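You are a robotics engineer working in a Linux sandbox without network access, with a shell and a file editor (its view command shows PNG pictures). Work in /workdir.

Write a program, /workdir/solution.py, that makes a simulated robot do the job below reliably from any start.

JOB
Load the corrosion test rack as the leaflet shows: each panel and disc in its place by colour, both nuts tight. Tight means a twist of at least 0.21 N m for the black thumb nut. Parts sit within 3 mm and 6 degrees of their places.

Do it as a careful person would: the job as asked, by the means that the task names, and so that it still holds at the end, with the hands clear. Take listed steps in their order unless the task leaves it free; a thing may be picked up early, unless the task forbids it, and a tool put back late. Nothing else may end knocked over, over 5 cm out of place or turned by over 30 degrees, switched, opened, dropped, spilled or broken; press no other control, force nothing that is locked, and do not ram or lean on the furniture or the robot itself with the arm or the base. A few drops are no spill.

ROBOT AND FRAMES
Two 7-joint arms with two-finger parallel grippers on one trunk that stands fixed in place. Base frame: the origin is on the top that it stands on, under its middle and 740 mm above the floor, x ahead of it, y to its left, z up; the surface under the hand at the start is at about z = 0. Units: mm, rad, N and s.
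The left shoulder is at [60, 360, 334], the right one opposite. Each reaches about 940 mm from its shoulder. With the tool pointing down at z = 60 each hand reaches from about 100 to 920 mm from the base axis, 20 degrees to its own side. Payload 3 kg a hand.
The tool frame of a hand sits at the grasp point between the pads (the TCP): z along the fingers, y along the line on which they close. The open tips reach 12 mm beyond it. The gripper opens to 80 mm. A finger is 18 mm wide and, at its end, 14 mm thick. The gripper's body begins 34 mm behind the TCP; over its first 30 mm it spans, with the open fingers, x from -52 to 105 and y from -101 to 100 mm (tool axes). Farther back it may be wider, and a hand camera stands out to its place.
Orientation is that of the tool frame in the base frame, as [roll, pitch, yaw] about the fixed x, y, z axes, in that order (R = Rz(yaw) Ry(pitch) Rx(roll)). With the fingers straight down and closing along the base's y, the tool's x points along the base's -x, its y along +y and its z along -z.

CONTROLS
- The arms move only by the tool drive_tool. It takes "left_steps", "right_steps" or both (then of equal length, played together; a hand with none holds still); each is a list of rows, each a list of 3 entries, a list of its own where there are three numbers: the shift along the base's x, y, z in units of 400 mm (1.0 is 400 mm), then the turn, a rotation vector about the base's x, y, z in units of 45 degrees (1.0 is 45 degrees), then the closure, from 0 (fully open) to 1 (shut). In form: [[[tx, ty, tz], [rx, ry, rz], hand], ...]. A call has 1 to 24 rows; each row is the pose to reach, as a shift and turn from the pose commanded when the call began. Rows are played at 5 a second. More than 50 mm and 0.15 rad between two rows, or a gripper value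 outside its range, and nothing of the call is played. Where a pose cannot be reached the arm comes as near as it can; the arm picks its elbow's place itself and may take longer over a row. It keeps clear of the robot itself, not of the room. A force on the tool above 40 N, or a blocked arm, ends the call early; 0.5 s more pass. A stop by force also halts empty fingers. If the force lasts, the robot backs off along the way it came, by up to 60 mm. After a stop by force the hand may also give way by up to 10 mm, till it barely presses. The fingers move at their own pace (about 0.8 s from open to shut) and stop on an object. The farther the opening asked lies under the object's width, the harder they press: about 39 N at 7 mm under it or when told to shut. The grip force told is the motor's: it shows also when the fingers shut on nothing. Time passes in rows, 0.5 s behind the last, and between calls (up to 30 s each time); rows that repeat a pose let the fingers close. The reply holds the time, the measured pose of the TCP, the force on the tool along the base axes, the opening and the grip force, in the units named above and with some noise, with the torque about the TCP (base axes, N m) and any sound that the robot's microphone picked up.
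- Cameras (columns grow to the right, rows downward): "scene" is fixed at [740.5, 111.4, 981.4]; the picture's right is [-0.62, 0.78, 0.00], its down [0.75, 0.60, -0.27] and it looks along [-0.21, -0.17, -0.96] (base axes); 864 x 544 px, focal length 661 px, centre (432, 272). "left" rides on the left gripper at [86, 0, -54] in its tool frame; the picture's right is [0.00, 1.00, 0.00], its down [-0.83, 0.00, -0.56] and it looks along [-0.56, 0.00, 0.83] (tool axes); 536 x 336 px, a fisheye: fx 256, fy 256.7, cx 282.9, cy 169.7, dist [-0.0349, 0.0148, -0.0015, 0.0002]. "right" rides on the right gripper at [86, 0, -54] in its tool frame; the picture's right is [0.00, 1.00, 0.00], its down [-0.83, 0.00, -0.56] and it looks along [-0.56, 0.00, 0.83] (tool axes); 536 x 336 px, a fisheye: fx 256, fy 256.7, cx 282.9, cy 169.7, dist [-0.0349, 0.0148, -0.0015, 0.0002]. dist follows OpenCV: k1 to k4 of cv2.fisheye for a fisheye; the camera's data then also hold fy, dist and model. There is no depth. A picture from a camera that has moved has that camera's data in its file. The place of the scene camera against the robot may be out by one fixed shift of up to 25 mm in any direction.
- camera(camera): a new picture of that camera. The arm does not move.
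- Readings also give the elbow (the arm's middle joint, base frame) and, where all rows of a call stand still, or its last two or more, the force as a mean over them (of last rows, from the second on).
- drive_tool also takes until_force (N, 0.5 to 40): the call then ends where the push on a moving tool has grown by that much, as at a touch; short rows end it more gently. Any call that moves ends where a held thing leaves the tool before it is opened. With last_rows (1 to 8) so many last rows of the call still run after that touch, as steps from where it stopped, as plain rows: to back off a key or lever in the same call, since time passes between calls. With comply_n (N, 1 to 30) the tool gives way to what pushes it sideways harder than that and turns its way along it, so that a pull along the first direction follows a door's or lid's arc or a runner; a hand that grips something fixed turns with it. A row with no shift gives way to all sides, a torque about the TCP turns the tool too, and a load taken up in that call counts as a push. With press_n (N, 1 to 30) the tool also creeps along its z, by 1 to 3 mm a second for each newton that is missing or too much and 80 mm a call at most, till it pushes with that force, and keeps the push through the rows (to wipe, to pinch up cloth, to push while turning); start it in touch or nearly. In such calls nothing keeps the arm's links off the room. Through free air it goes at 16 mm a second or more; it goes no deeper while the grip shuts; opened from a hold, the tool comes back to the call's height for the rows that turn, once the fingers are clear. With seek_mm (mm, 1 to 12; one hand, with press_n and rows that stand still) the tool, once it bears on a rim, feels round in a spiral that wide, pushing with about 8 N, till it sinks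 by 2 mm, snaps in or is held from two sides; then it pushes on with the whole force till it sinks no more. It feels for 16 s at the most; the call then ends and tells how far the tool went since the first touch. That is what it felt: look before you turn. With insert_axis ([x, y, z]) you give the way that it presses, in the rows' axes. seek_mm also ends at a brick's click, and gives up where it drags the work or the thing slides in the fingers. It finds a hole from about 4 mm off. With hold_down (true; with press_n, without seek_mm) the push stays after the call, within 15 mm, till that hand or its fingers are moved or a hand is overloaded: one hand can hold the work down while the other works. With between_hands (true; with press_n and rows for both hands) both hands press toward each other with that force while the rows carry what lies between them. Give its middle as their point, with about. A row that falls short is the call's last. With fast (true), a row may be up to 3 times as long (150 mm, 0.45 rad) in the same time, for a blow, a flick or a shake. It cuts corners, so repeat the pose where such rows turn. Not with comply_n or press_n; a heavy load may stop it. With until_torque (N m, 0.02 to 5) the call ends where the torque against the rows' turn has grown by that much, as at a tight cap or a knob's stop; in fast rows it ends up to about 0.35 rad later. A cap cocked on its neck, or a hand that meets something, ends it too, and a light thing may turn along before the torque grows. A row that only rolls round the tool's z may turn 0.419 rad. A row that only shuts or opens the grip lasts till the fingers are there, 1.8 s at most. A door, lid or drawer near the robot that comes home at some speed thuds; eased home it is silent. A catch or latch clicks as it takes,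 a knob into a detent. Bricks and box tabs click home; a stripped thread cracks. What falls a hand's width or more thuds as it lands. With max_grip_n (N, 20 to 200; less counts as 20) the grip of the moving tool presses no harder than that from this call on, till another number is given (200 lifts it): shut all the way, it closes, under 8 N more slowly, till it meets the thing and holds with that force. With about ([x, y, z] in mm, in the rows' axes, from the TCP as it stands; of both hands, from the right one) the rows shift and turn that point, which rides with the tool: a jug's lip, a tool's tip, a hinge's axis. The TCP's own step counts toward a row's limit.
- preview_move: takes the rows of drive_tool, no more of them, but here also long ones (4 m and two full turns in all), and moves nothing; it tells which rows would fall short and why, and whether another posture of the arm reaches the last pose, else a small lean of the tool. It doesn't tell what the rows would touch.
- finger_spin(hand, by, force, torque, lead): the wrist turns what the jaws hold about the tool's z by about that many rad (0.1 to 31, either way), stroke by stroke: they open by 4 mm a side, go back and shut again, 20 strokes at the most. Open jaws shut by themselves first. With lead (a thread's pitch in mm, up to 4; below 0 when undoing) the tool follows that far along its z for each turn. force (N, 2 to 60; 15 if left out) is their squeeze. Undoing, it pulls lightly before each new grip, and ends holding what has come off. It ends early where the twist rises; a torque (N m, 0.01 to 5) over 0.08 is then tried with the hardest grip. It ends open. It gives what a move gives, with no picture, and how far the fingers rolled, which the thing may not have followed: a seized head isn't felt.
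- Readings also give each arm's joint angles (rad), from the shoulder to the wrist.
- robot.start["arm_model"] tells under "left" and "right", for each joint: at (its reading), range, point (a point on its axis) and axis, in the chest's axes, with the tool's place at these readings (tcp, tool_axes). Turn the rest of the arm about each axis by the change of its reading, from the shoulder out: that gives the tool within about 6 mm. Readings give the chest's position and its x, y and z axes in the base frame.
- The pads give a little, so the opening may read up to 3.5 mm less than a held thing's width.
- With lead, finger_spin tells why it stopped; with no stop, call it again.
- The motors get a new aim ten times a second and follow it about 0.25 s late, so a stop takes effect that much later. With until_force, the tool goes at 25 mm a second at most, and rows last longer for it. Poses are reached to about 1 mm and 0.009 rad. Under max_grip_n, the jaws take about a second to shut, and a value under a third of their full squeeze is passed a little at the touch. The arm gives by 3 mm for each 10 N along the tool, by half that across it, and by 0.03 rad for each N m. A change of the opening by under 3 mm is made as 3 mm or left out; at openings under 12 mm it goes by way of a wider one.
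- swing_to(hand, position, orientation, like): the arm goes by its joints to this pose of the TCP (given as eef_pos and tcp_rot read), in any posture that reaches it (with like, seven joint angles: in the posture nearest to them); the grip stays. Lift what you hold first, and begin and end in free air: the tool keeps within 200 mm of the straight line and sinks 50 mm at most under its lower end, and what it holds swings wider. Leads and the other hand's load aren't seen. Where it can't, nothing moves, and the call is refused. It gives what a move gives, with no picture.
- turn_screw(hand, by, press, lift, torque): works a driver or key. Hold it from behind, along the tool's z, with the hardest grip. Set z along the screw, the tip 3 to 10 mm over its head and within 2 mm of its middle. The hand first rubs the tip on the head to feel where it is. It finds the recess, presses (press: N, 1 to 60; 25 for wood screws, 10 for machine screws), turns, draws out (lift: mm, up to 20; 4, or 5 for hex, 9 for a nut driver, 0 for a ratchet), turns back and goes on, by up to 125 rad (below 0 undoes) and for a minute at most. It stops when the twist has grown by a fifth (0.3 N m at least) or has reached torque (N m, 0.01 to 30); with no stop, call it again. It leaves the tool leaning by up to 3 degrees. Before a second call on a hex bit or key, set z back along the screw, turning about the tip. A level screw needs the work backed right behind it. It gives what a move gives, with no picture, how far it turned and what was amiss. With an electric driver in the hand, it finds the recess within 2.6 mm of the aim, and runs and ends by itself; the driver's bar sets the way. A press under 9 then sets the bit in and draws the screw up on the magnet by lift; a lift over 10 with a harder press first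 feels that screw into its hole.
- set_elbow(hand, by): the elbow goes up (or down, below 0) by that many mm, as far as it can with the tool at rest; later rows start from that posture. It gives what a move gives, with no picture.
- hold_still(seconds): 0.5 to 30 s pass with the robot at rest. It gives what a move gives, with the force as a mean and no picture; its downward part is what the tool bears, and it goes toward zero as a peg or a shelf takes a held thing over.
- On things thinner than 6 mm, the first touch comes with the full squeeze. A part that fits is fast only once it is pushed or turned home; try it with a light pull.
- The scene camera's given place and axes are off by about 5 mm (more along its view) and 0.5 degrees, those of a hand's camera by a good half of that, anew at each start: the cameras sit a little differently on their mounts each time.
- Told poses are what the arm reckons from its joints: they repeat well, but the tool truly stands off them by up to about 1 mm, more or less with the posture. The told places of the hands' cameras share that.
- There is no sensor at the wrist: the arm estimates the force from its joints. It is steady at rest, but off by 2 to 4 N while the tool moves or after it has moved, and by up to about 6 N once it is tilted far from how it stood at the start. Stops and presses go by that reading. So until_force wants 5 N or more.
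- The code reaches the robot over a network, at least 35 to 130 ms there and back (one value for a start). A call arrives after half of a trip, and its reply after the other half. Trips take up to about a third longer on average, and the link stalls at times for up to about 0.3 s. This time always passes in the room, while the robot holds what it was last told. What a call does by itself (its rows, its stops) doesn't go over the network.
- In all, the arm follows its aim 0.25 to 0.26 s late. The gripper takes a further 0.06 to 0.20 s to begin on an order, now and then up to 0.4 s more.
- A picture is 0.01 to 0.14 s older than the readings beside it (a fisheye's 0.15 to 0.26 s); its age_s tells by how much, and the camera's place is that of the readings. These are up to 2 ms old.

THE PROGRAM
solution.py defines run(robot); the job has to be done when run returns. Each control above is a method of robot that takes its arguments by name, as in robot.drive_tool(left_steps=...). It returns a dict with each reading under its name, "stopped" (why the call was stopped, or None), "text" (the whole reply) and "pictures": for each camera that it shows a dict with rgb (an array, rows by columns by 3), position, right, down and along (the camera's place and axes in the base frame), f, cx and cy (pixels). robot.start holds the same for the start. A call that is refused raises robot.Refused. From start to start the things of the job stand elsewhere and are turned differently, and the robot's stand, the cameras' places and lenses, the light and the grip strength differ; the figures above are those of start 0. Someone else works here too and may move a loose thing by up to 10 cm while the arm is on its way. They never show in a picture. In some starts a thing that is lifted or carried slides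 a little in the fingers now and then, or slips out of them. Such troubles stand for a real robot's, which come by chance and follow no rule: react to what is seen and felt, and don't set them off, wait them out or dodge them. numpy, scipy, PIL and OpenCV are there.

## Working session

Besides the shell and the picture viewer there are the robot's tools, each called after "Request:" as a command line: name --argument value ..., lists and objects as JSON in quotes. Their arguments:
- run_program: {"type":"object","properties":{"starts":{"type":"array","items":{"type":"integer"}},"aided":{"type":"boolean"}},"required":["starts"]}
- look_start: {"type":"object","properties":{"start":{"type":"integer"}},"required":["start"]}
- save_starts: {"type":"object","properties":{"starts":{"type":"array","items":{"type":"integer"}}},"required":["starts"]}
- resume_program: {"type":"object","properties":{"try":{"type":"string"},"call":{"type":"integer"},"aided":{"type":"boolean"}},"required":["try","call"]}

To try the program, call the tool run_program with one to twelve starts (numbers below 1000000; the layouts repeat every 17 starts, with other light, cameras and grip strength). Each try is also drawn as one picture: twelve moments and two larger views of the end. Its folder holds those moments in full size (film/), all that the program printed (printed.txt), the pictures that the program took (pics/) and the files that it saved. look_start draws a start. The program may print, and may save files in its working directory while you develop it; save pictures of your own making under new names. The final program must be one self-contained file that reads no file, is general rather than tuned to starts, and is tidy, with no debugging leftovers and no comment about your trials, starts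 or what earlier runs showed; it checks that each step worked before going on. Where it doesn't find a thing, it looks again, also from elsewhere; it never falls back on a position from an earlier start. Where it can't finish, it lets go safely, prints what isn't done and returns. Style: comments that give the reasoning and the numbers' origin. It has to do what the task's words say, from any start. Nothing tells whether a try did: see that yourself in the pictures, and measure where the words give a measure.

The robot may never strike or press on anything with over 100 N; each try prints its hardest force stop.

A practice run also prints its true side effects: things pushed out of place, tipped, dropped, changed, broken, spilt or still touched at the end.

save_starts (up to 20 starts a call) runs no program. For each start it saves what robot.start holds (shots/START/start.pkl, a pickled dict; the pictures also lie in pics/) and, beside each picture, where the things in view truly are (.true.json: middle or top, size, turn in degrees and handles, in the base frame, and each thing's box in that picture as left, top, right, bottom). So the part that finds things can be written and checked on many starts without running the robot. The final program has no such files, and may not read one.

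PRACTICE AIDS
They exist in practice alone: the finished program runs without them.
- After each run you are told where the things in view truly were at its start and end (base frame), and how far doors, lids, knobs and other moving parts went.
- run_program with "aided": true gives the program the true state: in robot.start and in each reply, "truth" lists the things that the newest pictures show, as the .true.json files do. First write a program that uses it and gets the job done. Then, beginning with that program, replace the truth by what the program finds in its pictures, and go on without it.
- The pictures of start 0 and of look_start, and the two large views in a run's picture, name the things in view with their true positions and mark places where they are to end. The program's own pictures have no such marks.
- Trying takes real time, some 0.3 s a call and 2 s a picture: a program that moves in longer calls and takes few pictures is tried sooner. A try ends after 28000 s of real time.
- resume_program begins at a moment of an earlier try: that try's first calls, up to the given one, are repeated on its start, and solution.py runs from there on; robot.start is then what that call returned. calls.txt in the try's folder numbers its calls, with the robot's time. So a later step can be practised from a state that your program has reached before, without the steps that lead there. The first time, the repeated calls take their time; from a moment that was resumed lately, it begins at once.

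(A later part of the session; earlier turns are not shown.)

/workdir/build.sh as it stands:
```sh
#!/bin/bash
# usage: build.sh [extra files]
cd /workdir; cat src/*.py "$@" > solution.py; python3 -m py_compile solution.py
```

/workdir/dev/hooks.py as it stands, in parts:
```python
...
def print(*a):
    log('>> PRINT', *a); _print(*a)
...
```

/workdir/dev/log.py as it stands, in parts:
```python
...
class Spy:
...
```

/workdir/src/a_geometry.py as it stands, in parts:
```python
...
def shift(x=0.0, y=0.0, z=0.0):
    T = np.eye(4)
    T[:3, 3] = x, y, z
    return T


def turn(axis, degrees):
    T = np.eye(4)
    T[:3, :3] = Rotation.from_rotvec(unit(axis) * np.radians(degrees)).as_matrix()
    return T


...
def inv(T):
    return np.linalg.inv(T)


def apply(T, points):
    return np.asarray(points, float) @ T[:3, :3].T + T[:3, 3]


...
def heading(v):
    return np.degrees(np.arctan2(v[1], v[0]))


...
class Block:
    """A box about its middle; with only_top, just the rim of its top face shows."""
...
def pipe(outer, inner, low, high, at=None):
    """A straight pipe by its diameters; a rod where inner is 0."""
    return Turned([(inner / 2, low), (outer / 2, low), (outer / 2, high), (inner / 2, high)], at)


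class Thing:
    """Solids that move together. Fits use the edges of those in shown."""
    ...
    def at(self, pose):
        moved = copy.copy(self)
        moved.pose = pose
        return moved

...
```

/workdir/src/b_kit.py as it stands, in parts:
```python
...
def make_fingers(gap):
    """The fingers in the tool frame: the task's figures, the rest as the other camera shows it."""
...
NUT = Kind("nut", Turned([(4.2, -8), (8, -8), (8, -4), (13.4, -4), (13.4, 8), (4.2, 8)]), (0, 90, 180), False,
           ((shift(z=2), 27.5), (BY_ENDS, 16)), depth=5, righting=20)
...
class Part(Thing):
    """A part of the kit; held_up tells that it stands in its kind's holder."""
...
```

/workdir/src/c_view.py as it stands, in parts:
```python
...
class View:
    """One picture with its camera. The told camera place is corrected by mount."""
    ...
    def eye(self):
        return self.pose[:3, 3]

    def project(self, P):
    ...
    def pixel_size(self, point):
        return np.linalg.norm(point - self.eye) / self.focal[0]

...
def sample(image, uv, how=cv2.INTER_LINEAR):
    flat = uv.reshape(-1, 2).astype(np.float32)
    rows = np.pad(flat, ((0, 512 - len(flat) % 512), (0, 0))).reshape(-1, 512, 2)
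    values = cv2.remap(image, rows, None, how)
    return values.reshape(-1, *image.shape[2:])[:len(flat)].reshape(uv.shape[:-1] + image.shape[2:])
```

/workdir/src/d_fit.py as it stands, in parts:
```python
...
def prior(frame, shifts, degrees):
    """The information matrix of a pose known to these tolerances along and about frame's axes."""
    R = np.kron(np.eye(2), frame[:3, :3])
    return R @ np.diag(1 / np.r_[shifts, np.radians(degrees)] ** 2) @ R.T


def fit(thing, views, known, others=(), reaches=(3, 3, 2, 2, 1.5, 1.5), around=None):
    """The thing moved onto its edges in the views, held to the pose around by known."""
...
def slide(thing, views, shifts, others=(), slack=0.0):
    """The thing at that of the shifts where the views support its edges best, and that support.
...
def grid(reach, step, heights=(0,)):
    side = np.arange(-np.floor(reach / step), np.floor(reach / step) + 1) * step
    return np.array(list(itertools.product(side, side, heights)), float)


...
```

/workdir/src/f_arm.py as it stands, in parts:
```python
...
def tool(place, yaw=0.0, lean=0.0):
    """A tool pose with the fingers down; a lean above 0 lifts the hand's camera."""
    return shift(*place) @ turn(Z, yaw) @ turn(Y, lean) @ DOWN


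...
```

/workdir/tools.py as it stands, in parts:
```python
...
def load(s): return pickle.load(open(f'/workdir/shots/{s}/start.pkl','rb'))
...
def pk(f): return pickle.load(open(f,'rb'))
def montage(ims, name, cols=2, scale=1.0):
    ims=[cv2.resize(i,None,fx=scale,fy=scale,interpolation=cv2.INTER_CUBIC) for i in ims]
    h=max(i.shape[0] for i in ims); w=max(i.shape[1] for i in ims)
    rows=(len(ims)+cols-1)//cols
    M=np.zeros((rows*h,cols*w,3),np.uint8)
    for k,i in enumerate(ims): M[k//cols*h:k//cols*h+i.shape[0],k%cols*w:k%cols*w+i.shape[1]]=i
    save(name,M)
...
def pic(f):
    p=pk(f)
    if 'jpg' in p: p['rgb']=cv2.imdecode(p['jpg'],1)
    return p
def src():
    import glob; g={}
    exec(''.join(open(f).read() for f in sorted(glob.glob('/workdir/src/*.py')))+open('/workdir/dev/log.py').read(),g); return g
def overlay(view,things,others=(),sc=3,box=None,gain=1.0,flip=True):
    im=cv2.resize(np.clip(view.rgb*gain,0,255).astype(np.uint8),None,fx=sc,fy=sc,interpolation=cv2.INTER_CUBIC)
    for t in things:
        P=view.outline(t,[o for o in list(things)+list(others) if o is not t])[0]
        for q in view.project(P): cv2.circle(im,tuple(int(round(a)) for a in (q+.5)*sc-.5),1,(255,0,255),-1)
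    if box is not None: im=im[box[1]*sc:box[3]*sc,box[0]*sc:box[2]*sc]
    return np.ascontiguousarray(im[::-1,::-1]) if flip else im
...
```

View /workdir/v/m.png

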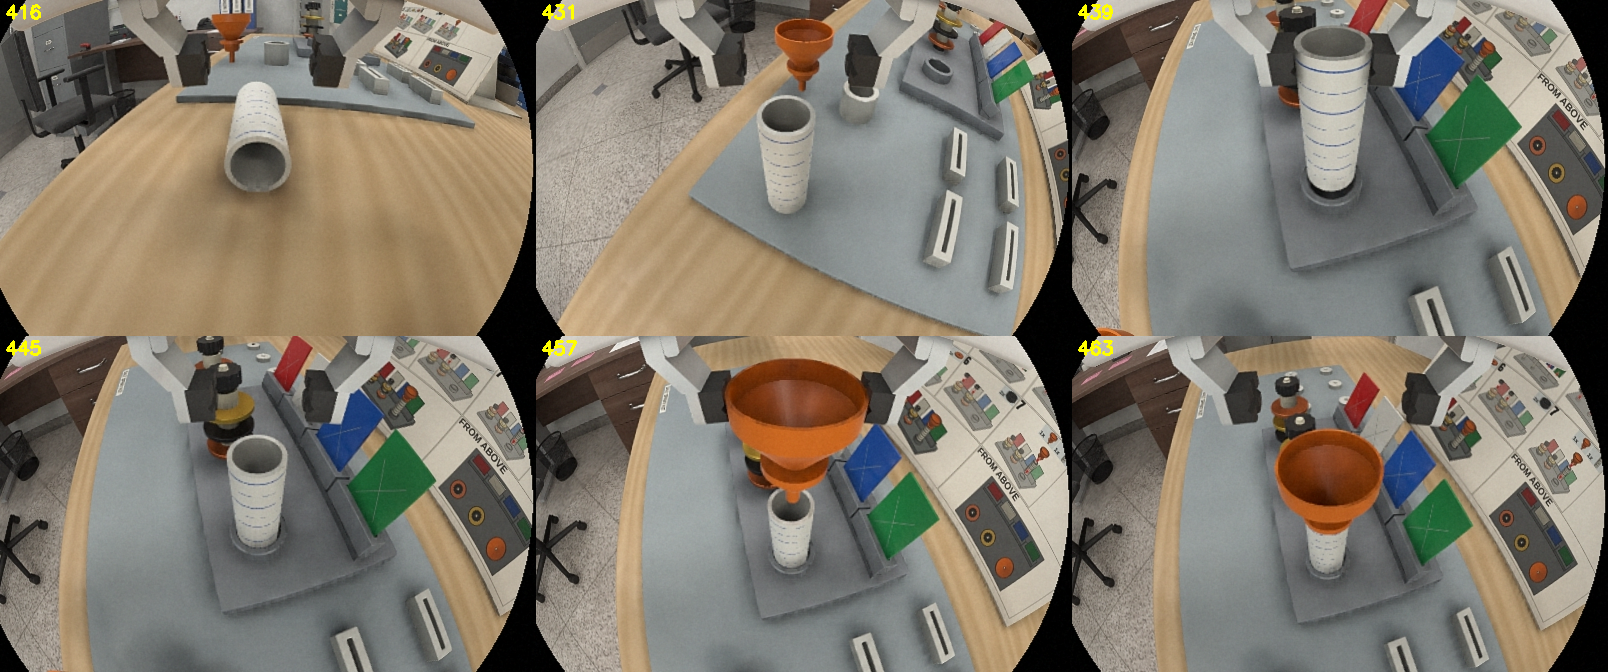

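```bash
cd /workdir && sed -n 36,52p runs/011_start61/log.txt | cut -c1-150; grep -E "^#(386|407)" runs/011_start61/log.txt | cut -c100-400; sed -n '407,410p' runs/011_start61/calls.txt | cut -c1-200; python3 - <<'E'
from tools import *
import glob,collections
c=collections.Counter()
for f in glob.glob('runs/009_start4*/p*.pkl'):
    t=pk(f).get('truth') or []
    t=t['things'] if isinstance(t,dict) else t
    for q in t: c[q['name']]+=1
print(c)
E
python3 show.py 011_start61 48 51 -b
```

```text
>> find green panel 7s 0.40 [459, 200, 48] t0H
>> find orange funnel 5s 0.74 [640, 105, 46] t1
>> find black nut 3s 0.82 [661, -49, 17] t0; 0.78 [648, -179, 18] t0
>> find steel disc 5s 0.74 [465, -412, 19] t0H; 0.70 [466, -345, 20] t0H
>> find copper disc 5s 0.72 [465, -281, 20] t0H; 0.69 [390, -413, 19] t0H
>> find brass disc 6s 0.75 [390, -347, 20] t0H; 0.72 [391, -280, 20] t0H
>> find collector tube 20s 0.70 [580, 345, 14] t90
#42 preview_move left hand would fall short: row 10, 11, 12, 13, 14, 15 (row 10: joint 7 at its end (1 is at the shoulder); short by 8.0 mm and 1.536 
#43 preview_move left hand would fall short: row 10, 11, 12, 13, 14, 15 (row 10: joint 7 at its end (1 is at the shoulder); short by 9.0 mm and 1.501 
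#44 preview_move left hand would fall short: row 9, 10, 11, 12, 13, 14 (row 9: joint 7 at its end (1 is at the shoulder); short by 9.0 mm and 1.693 ra
#45 preview_move left hand would fall short: row 9, 10, 11, 12, 13, 14 (row 9: joint 7 at its end (1 is at the shoulder); short by 12.0 mm and 1.78 ra
#47 t99 drive l n15  p[587.8, 343.0, 149.3] F[-0.2, 0.3, -1.5] T0.09 gap80.0/0  
#48 camera left
#50 t103 drive l n18  p[583.5, 352.2, 149.1] F[-0.4, -1.9, 0.4] T-0.05 gap80.0/0  
#51 camera left
>> inspect collector tube [580.1 345.1 14.4] z[-0.10 0.99 0.00] h96.5 -> collector tube [579.8 345.3 14.1] z[-0.10 0.99 0.00] h96.1 0.78 0.78
>> find white panel 15s 0.50 [459, 115, 48] t0H
-0.17 gap42.6/0 the twist at the wrist rose to the torque asked for {'fingers rolled': 2.461, 'strokes': 4}
T0.05 gap42.6/0 the twist at the wrist rose to the torque asked for {'fingers rolled': 2.356, 'strokes': 4}
407 968.4 s finger_spin
408 969.4 s drive_tool
409 970.4 s drive_tool
410 971.8 s drive_tool
Counter({'nylon spacer': 288, 'steel disc': 96, 'copper disc': 96, 'brass disc': 96, 'red scribed panel': 48, 'white scribed panel': 48, 'blue scribed panel': 48, 'green scribed panel': 48})
```

View /workdir/v/m.png

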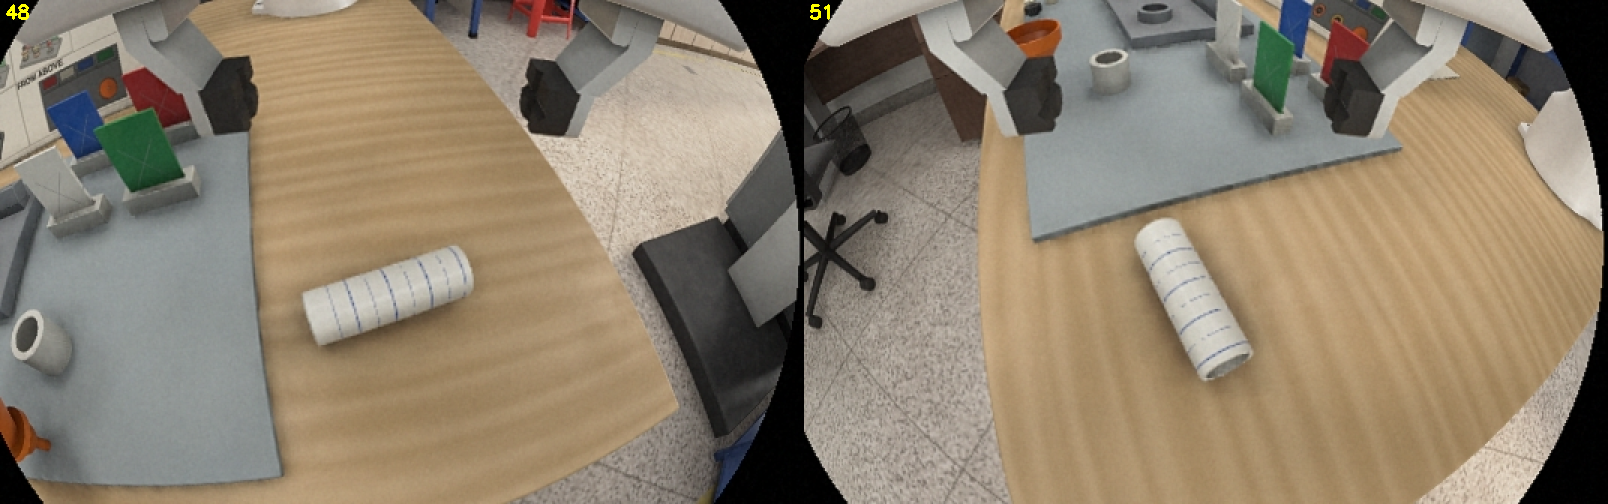

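```bash
cd /workdir && cat > exp/e8.py <<'E'
def run(robot):
    robot=Spy(robot)
    def step(a,c,n=1):
        r=robot.drive_tool(right_steps=[[[0,0,0],[0,0,-a*k/n/45],c] for k in range(1,n+1)]+[[[0,0,0],[0,0,-a/45],c]]*2)
        s=r.get('sound') or ''.join(l for l in r['text'].split('\n') if 'sound' in l or 'heard' in l)
        return f"{r['right_torque'][2]:.2f}"+(f'[{s}]' if s else '')+('!' if r['stopped'] else '')
    c=1-42.6/80
    print(robot.start['right_joint angles'])
    step(-30,c,5)
    print('open +',*[step(3,c) for k in range(8)])
    print('open -',*[step(-3,c) for k in range(8)])
    step(3,c);print('shut',step(0,1),step(0,1))
    print('shut +',*[step(1,1) for k in range(8)])
    robot.camera(camera='right')
    print('shut ++',*[step(5,1) for k in range(14)])
    robot.camera(camera='right')
    print('shut -',*[step(-2,1) for k in range(12)])
    robot.camera(camera='right')
E
./build.sh dev/log.py exp/e8.py
```

```text
(no output)
```

Request:
resume_program --try "011_start61" --call 407

```text
start 61: the program ran to its end; ended at 1034 s after 57 calls; force stops 0; side effects: salt nut0 is still touched; picture: runs/012_start61/film.png
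truly, at the start (base frame, mm): steel disc middle [465.0, -346.0, 20.0], turned 90.0 degrees; nylon spacer middle [551.0, -517.0, 8.0], turned -84.0 degrees; copper disc middle [390.0, -412.0, 20.0], turned 90.0 degrees; nylon spacer middle [653.0, -223.0, 16.0], turned -92.0 degrees; brass disc middle [390.0, -280.0, 20.0], turned 90.0 degrees; nylon spacer middle [659.0, -332.0, 16.0], turned 156.0 degrees; steel disc middle [465.0, -412.0, 20.0], turned 90.0 degrees; nylon spacer middle [617.0, -221.0, 16.0], turned -98.0 degrees; copper disc middle [465.0, -280.0, 20.0], turned 90.0 degrees; nylon spacer middle [504.0, -530.0, 8.0], turned 150.0 degrees; brass disc middle [390.0, -346.0, 20.0], turned 90.0 degrees; nylon spacer middle [655.0, -399.0, 16.0], turned 68.0 degrees; red scribed panel middle [385.0, 200.0, 48.0], turned 90.0 degrees; white scribed panel middle [460.0, 115.0, 48.0], turned 90.0 degrees; blue scribed panel middle [385.0, 115.0, 48.0], turned 90.0 degrees; green scribed panel middle [460.0, 200.0, 48.0], turned 90.0 degrees
truly, at the end (base frame, mm): steel disc middle [499.0, -103.0, 61.0], turned 166.0 degrees; nylon spacer middle [499.0, -186.0, 72.0], turned -6.0 degrees; copper disc middle [498.0, -186.0, 82.0], turned 160.0 degrees; nylon spacer middle [498.0, -186.0, 51.0], turned -107.0 degrees; brass disc middle [499.0, -103.0, 82.0], turned 140.0 degrees; nylon spacer middle [499.0, -103.0, 93.0], turned -146.0 degrees; steel disc middle [498.0, -186.0, 40.0], turned 151.0 degrees; nylon spacer middle [499.0, -103.0, 51.0], turned -33.0 degrees; copper disc middle [498.0, -103.0, 40.0], turned 140.0 degrees; nylon spacer middle [499.0, -103.0, 72.0], turned -105.0 degrees; brass disc middle [498.0, -186.0, 61.0], turned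 135.0 degrees; nylon spacer middle [498.0, -186.0, 93.0], turned 138.0 degrees; red scribed panel middle [409.0, -186.0, 69.0], turned 90.0 degrees; white scribed panel middle [409.0, -123.0, 69.0], turned 90.0 degrees; blue scribed panel middle [410.0, -59.0, 69.0], turned 90.0 degrees; green scribed panel middle [410.0, 5.0, 69.0], turned 90.0 degrees
[0.431, 0.255, 0.094, 2.379, -0.072, 0.499, 0.862]
open + 0.08 -0.15 0.02 0.10 -0.03 0.02 0.12 0.02
open - 0.10 -0.07 0.04 -0.15 -0.12 -0.15 -0.05 -0.02
shut -0.05 -0.02
shut + 0.23 0.30 0.35 0.42 0.52 0.35 0.37 0.49
shut ++ 0.07 0.14 0.08 0.24 0.41 0.39 0.30 0.11 0.38 0.20 0.14 0.11 0.51 0.33
shut - -0.07 -0.10 -0.18 -0.20 -0.31 -0.35 -0.47 -0.37 -0.43 -0.41 -0.64 -0.36
```

```bash
cd /workdir && cat > exp/e8.py <<'E'
def run(robot):
    robot=Spy(robot)
    def step(a,c,n=1):
        r=robot.drive_tool(right_steps=[[[0,0,0],[0,0,-a*k/n/45],c] for k in range(1,n+1)]+[[[0,0,0],[0,0,-a/45],c]]*2)
        return f"{r['right_torque'][2]:.2f}"+('!' if r['stopped'] else '')
    def undo(tag):
        step(0,1);step(0,1)
        print(tag,*[step(-2,1) for k in range(22)])
        step(0,c)
    c=1-42.6/80
    undo('after 0.3')
    for tq in (0.3,0.4,0.45):
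        for k in range(3):
            r=robot.finger_spin(hand='right',by=31,lead=1.5,force=15,torque=tq)
            print(tq,r['stopped'],r['fingers rolled'],r['strokes'],round(r['t']))
            if r['stopped']: break
        if tq==0.4: print([l for l in r['text'].split('\n') if not l.startswith(('left','right','chest'))])
        undo(f'after {tq}')
    robot.drive_tool(right_steps=[[[0,0,0.1],[0,0,0],c]])
E
./build.sh dev/log.py exp/e8.py
```

```text
(no output)
```

Request:
resume_program --try "011_start61" --call 407

```text
start 61: the program ran to its end; ended at 1164 s after 104 calls; force stops 0; side effects: none; picture: runs/013_start61/film.png
truly, at the start (base frame, mm): steel disc middle [465.0, -346.0, 20.0], turned 90.0 degrees; nylon spacer middle [551.0, -517.0, 8.0], turned -84.0 degrees; copper disc middle [390.0, -412.0, 20.0], turned 90.0 degrees; nylon spacer middle [653.0, -223.0, 16.0], turned -92.0 degrees; brass disc middle [390.0, -280.0, 20.0], turned 90.0 degrees; nylon spacer middle [659.0, -332.0, 16.0], turned 156.0 degrees; steel disc middle [465.0, -412.0, 20.0], turned 90.0 degrees; nylon spacer middle [617.0, -221.0, 16.0], turned -98.0 degrees; copper disc middle [465.0, -280.0, 20.0], turned 90.0 degrees; nylon spacer middle [504.0, -530.0, 8.0], turned 150.0 degrees; brass disc middle [390.0, -346.0, 20.0], turned 90.0 degrees; nylon spacer middle [655.0, -399.0, 16.0], turned 68.0 degrees; red scribed panel middle [385.0, 200.0, 48.0], turned 90.0 degrees; white scribed panel middle [460.0, 115.0, 48.0], turned 90.0 degrees; blue scribed panel middle [385.0, 115.0, 48.0], turned 90.0 degrees; green scribed panel middle [460.0, 200.0, 48.0], turned 90.0 degrees
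truly, at the end (base frame, mm): steel disc middle [499.0, -103.0, 61.0], turned 167.0 degrees; nylon spacer middle [499.0, -186.0, 72.0], turned -6.0 degrees; copper disc middle [498.0, -186.0, 82.0], turned 160.0 degrees; nylon spacer middle [498.0, -186.0, 51.0], turned -107.0 degrees; brass disc middle [499.0, -103.0, 82.0], turned 143.0 degrees; nylon spacer middle [499.0, -103.0, 93.0], turned -143.0 degrees; steel disc middle [498.0, -186.0, 40.0], turned 151.0 degrees; nylon spacer middle [499.0, -103.0, 51.0], turned -32.0 degrees; copper disc middle [498.0, -103.0, 41.0], turned 140.0 degrees; nylon spacer middle [499.0, -103.0, 72.0], turned -103.0 degrees; brass disc middle [498.0, -186.0, 61.0], turned 135.0 degrees; nylon spacer middle [499.0, -186.0, 93.0], turned 138.0 degrees; red scribed panel middle [409.0, -187.0, 69.0], turned 90.0 degrees; white scribed panel middle [409.0, -123.0, 69.0], turned 90.0 degrees; blue scribed panel middle [410.0, -59.0, 69.0], turned 90.0 degrees; green scribed panel middle [410.0, 5.0, 69.0], turned 90.0 degrees
after 0.3 -0.22 -0.25 -0.42 -0.31 -0.34 -0.03 -0.24 -0.21 -0.02 0.01 -0.26 -0.17 -0.19 -0.19 -0.17 -0.10 -0.04 -0.09 -0.16 -0.15 -0.19 -0.10
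0.3 the twist at the wrist rose to the torque asked for 0.367 2 1013
after 0.3 -0.13 -0.29 0.09 -0.37 -0.08 -0.09 -0.10 -0.13 -0.08 0.02 -0.04 -0.08 -0.04 -0.08 -0.02 -0.16 -0.07 -0.07 -0.08 -0.10 -0.17 -0.07
0.4 the twist at the wrist rose to the torque asked for 0.82 2 1058
['t: 1057.8', 'fingers rolled: 0.82', 'strokes: 2', 'stopped: the twist at the wrist rose to the torque asked for']
after 0.4 -0.12 -0.18 -0.23 -0.31 -0.17 -0.19 -0.07 -0.19 -0.13 -0.02 -0.14 -0.10 -0.13 -0.05 0.01 -0.08 -0.09 -0.14 -0.11 -0.17 -0.13 -0.07
0.45 the twist at the wrist rose to the torque asked for 7.505 5 1133
after 0.45 -0.36 -0.42 -0.27 -0.37 -0.41 -0.13 0.02 -0.21 -0.10 -0.04 -0.03 -0.06 -0.16 -0.23 -0.11 0.01 0.04 -0.04 0.02 0.03 0.04 0.04
```

```bash
cd /workdir && cat > exp/e8.py <<'E'
def run(robot):
    robot=Spy(robot); c=1-40/80
    def step(a,c,n=1):
        r=robot.drive_tool(right_steps=[[[0,0,0],[0,0,-a*k/n/45],c] for k in range(1,n+1)]+[[[0,0,0],[0,0,-a/45],c]]*2)
        return r['right_torque'][2]
    def hold(): return robot.hold_still(seconds=1.0)['right_torque'][2]
    def cycle(a):
        t0=hold(); step(0,1); step(a,1,max(1,int(abs(a)//2))); t1=hold(); step(0,c); t2=hold(); step(-a,c,int(abs(a)//7)+1); robot.camera(camera='right')
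        return f'{a}:{t1-t2:.2f}({t0:.2f},{t2:.2f})'
    step(0,c); robot.camera(camera='right')
    print(*[cycle(a) for a in (2,4,4,6,6,8,8,12,12)])
    print(*[cycle(a) for a in (-6,-6,-10,-10,-10,-10,-10,-10)])
    print(*[cycle(a) for a in (8,8,8,8,8,8,8,8,8,8)])
    robot.drive_tool(right_steps=[[[0,0,0.1],[0,0,0],c]])
E
./build.sh dev/log.py exp/e8.py
```

```text
(no output)
```

Request:
resume_program --try "011_start61" --call 407

```text
start 61: the program ran to its end; ended at 1270 s after 219 calls; force stops 0; side effects: none; picture: runs/014_start61/film.png
truly, at the start (base frame, mm): steel disc middle [465.0, -346.0, 20.0], turned 90.0 degrees; nylon spacer middle [551.0, -517.0, 8.0], turned -84.0 degrees; copper disc middle [390.0, -412.0, 20.0], turned 90.0 degrees; nylon spacer middle [653.0, -223.0, 16.0], turned -92.0 degrees; brass disc middle [390.0, -280.0, 20.0], turned 90.0 degrees; nylon spacer middle [659.0, -332.0, 16.0], turned 156.0 degrees; steel disc middle [465.0, -412.0, 20.0], turned 90.0 degrees; nylon spacer middle [617.0, -221.0, 16.0], turned -98.0 degrees; copper disc middle [465.0, -280.0, 20.0], turned 90.0 degrees; nylon spacer middle [504.0, -530.0, 8.0], turned 150.0 degrees; brass disc middle [390.0, -346.0, 20.0], turned 90.0 degrees; nylon spacer middle [655.0, -399.0, 16.0], turned 68.0 degrees; red scribed panel middle [385.0, 200.0, 48.0], turned 90.0 degrees; white scribed panel middle [460.0, 115.0, 48.0], turned 90.0 degrees; blue scribed panel middle [385.0, 115.0, 48.0], turned 90.0 degrees; green scribed panel middle [460.0, 200.0, 48.0], turned 90.0 degrees
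truly, at the end (base frame, mm): steel disc middle [500.0, -104.0, 61.0], turned 165.0 degrees; nylon spacer middle [499.0, -187.0, 72.0], turned -6.0 degrees; copper disc middle [498.0, -186.0, 82.0], turned 159.0 degrees; nylon spacer middle [498.0, -187.0, 51.0], turned -107.0 degrees; brass disc middle [499.0, -103.0, 82.0], turned 139.0 degrees; nylon spacer middle [499.0, -104.0, 93.0], turned -147.0 degrees; steel disc middle [498.0, -187.0, 40.0], turned 151.0 degrees; nylon spacer middle [499.0, -104.0, 51.0], turned -34.0 degrees; copper disc middle [499.0, -104.0, 40.0], turned 139.0 degrees; nylon spacer middle [499.0, -103.0, 72.0], turned -106.0 degrees; brass disc middle [498.0, -187.0, 61.0], turned 135.0 degrees; nylon spacer middle [499.0, -187.0, 93.0], turned 138.0 degrees; red scribed panel middle [409.0, -187.0, 69.0], turned 89.0 degrees; white scribed panel middle [410.0, -123.0, 69.0], turned 89.0 degrees; blue scribed panel middle [410.0, -59.0, 69.0], turned 89.0 degrees; green scribed panel middle [411.0, 5.0, 69.0], turned 89.0 degrees
2:0.16(0.06,0.05) 4:0.24(-0.04,-0.14) 4:0.25(-0.08,-0.10) 6:0.16(0.10,-0.02) 6:0.14(-0.17,0.04) 8:0.36(0.00,-0.04) 8:0.32(-0.06,-0.07) 12:0.39(-0.11,-0.03) 12:0.25(-0.07,-0.11)
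-6:-0.18(-0.01,-0.03) -6:-0.11(-0.15,-0.02) -10:-0.20(-0.05,-0.11) -10:-0.06(-0.09,-0.02) -10:-0.23(-0.05,-0.02) -10:-0.07(-0.02,0.04) -10:-0.03(-0.12,-0.02) -10:0.00(-0.07,-0.10)
8:-0.07(-0.02,-0.01) 8:0.04(0.13,0.05) 8:0.06(-0.03,-0.02) 8:0.15(-0.05,-0.05) 8:0.02(-0.12,0.00) 8:0.13(0.06,-0.09) 8:0.18(0.01,0.03) 8:0.29(-0.10,-0.11) 8:0.32(0.08,0.01) 8:0.33(0.05,-0.01)
```

```bash
cd /workdir; cat > t9.py <<'E'
from tools import *
import glob
g=src(); globals().update(g)
fs=sorted(glob.glob('runs/014_start61/p*.pkl')); ims=[]
v0=View(pic(fs[0])); cam=inv(tool((515,219.8,281.7)))@View(load(0)['pictures']['left']).told
mount=pk(sorted(glob.glob('runs/011_start61/s40*.pkl'))[0])['mount']
v0=View(pic(fs[0]),mount); T=v0.told@inv(cam); c=None; out=[]
for f in fs:
    v=View(pic(f),mount); T=v.told@inv(cam); v.blockers=[make_fingers(40).at(T)]
    nut=Part(NUT,'black',shift(499,-103,109)); nut=fit(slide(nut,[v],grid(3,.5))[0],[v],prior(np.eye(4),(2,2,.3),(.3,.3,.3)))
    a0=heading(v.eye-nut.place); A=np.radians(np.arange(-45,45,.5)+round(heading(v0.eye-nut.place)))
    P=nut.place+np.stack([13.6*np.cos(A)[None]+0*np.arange(10)[:,None],13.6*np.sin(A)[None]+0*np.arange(10)[:,None],np.linspace(7,-2,10)[:,None]+0*A[None]],-1)
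    im=sample(v.smooth,v.project(P)); pr=im.mean((0,2)); pr-=pr.mean()
    ims.append(np.clip(cv2.resize(im,(540,14))*3,0,255).astype(np.uint8))
montage(ims,'m.png',1,1.5)
E
python3 t9.py
```

```text
(no output)
```

View /workdir/v/m.png

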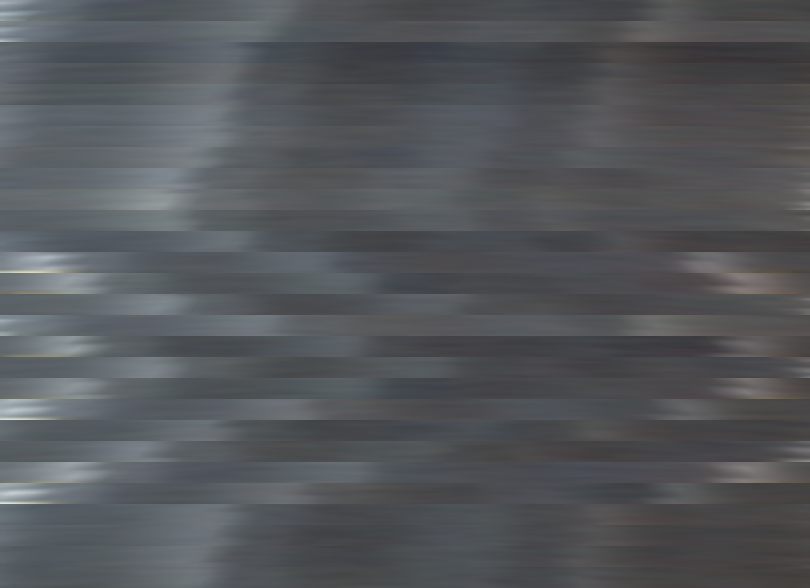

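```bash
cd /workdir && cat > t9.py <<'E'
from tools import *
g=src(); globals().update(g)
H=Thing('h',[Block((44, 202, 28), shift(z=-51)), Block((62, 202, 55), shift(z=-90)),Block((24, 40, 40), shift(-41, 0, -64)),Block((30, 30, 24), shift(92, 0, -64) @ turn(Y, -34)),pipe(100,0,-160,-117),Block((50,50,40),shift(0,-70,-137))])
ims=[]
for s,side in ((1,'right'),(1,'left'),(14,'right'),(13,'right'),(15,'right'),(0,'left')):
    st=load(s); v=View(st['pictures']['scene']); T=shift(*st[side+'_eef_pos']); T[:3,:3]=Rotation.from_euler('xyz',st[side+'_tcp_rot']).as_matrix()
    c=v.project(apply(T,(0,0,-100))).astype(int); r=int(170/v.pixel_size(T[:3,3]))
    im=overlay(v,[H.at(T)],sc=2,flip=False); im=np.pad(im,((400,400),(400,400),(0,0)))
    ims.append(cv2.resize(im[400+2*(c[1]-r):400+2*(c[1]+r),400+2*(c[0]-r):400+2*(c[0]+r)],(400,400)))
montage(ims,'m.png',3,1)
E
python3 t9.py
```

```text
(no output)
```

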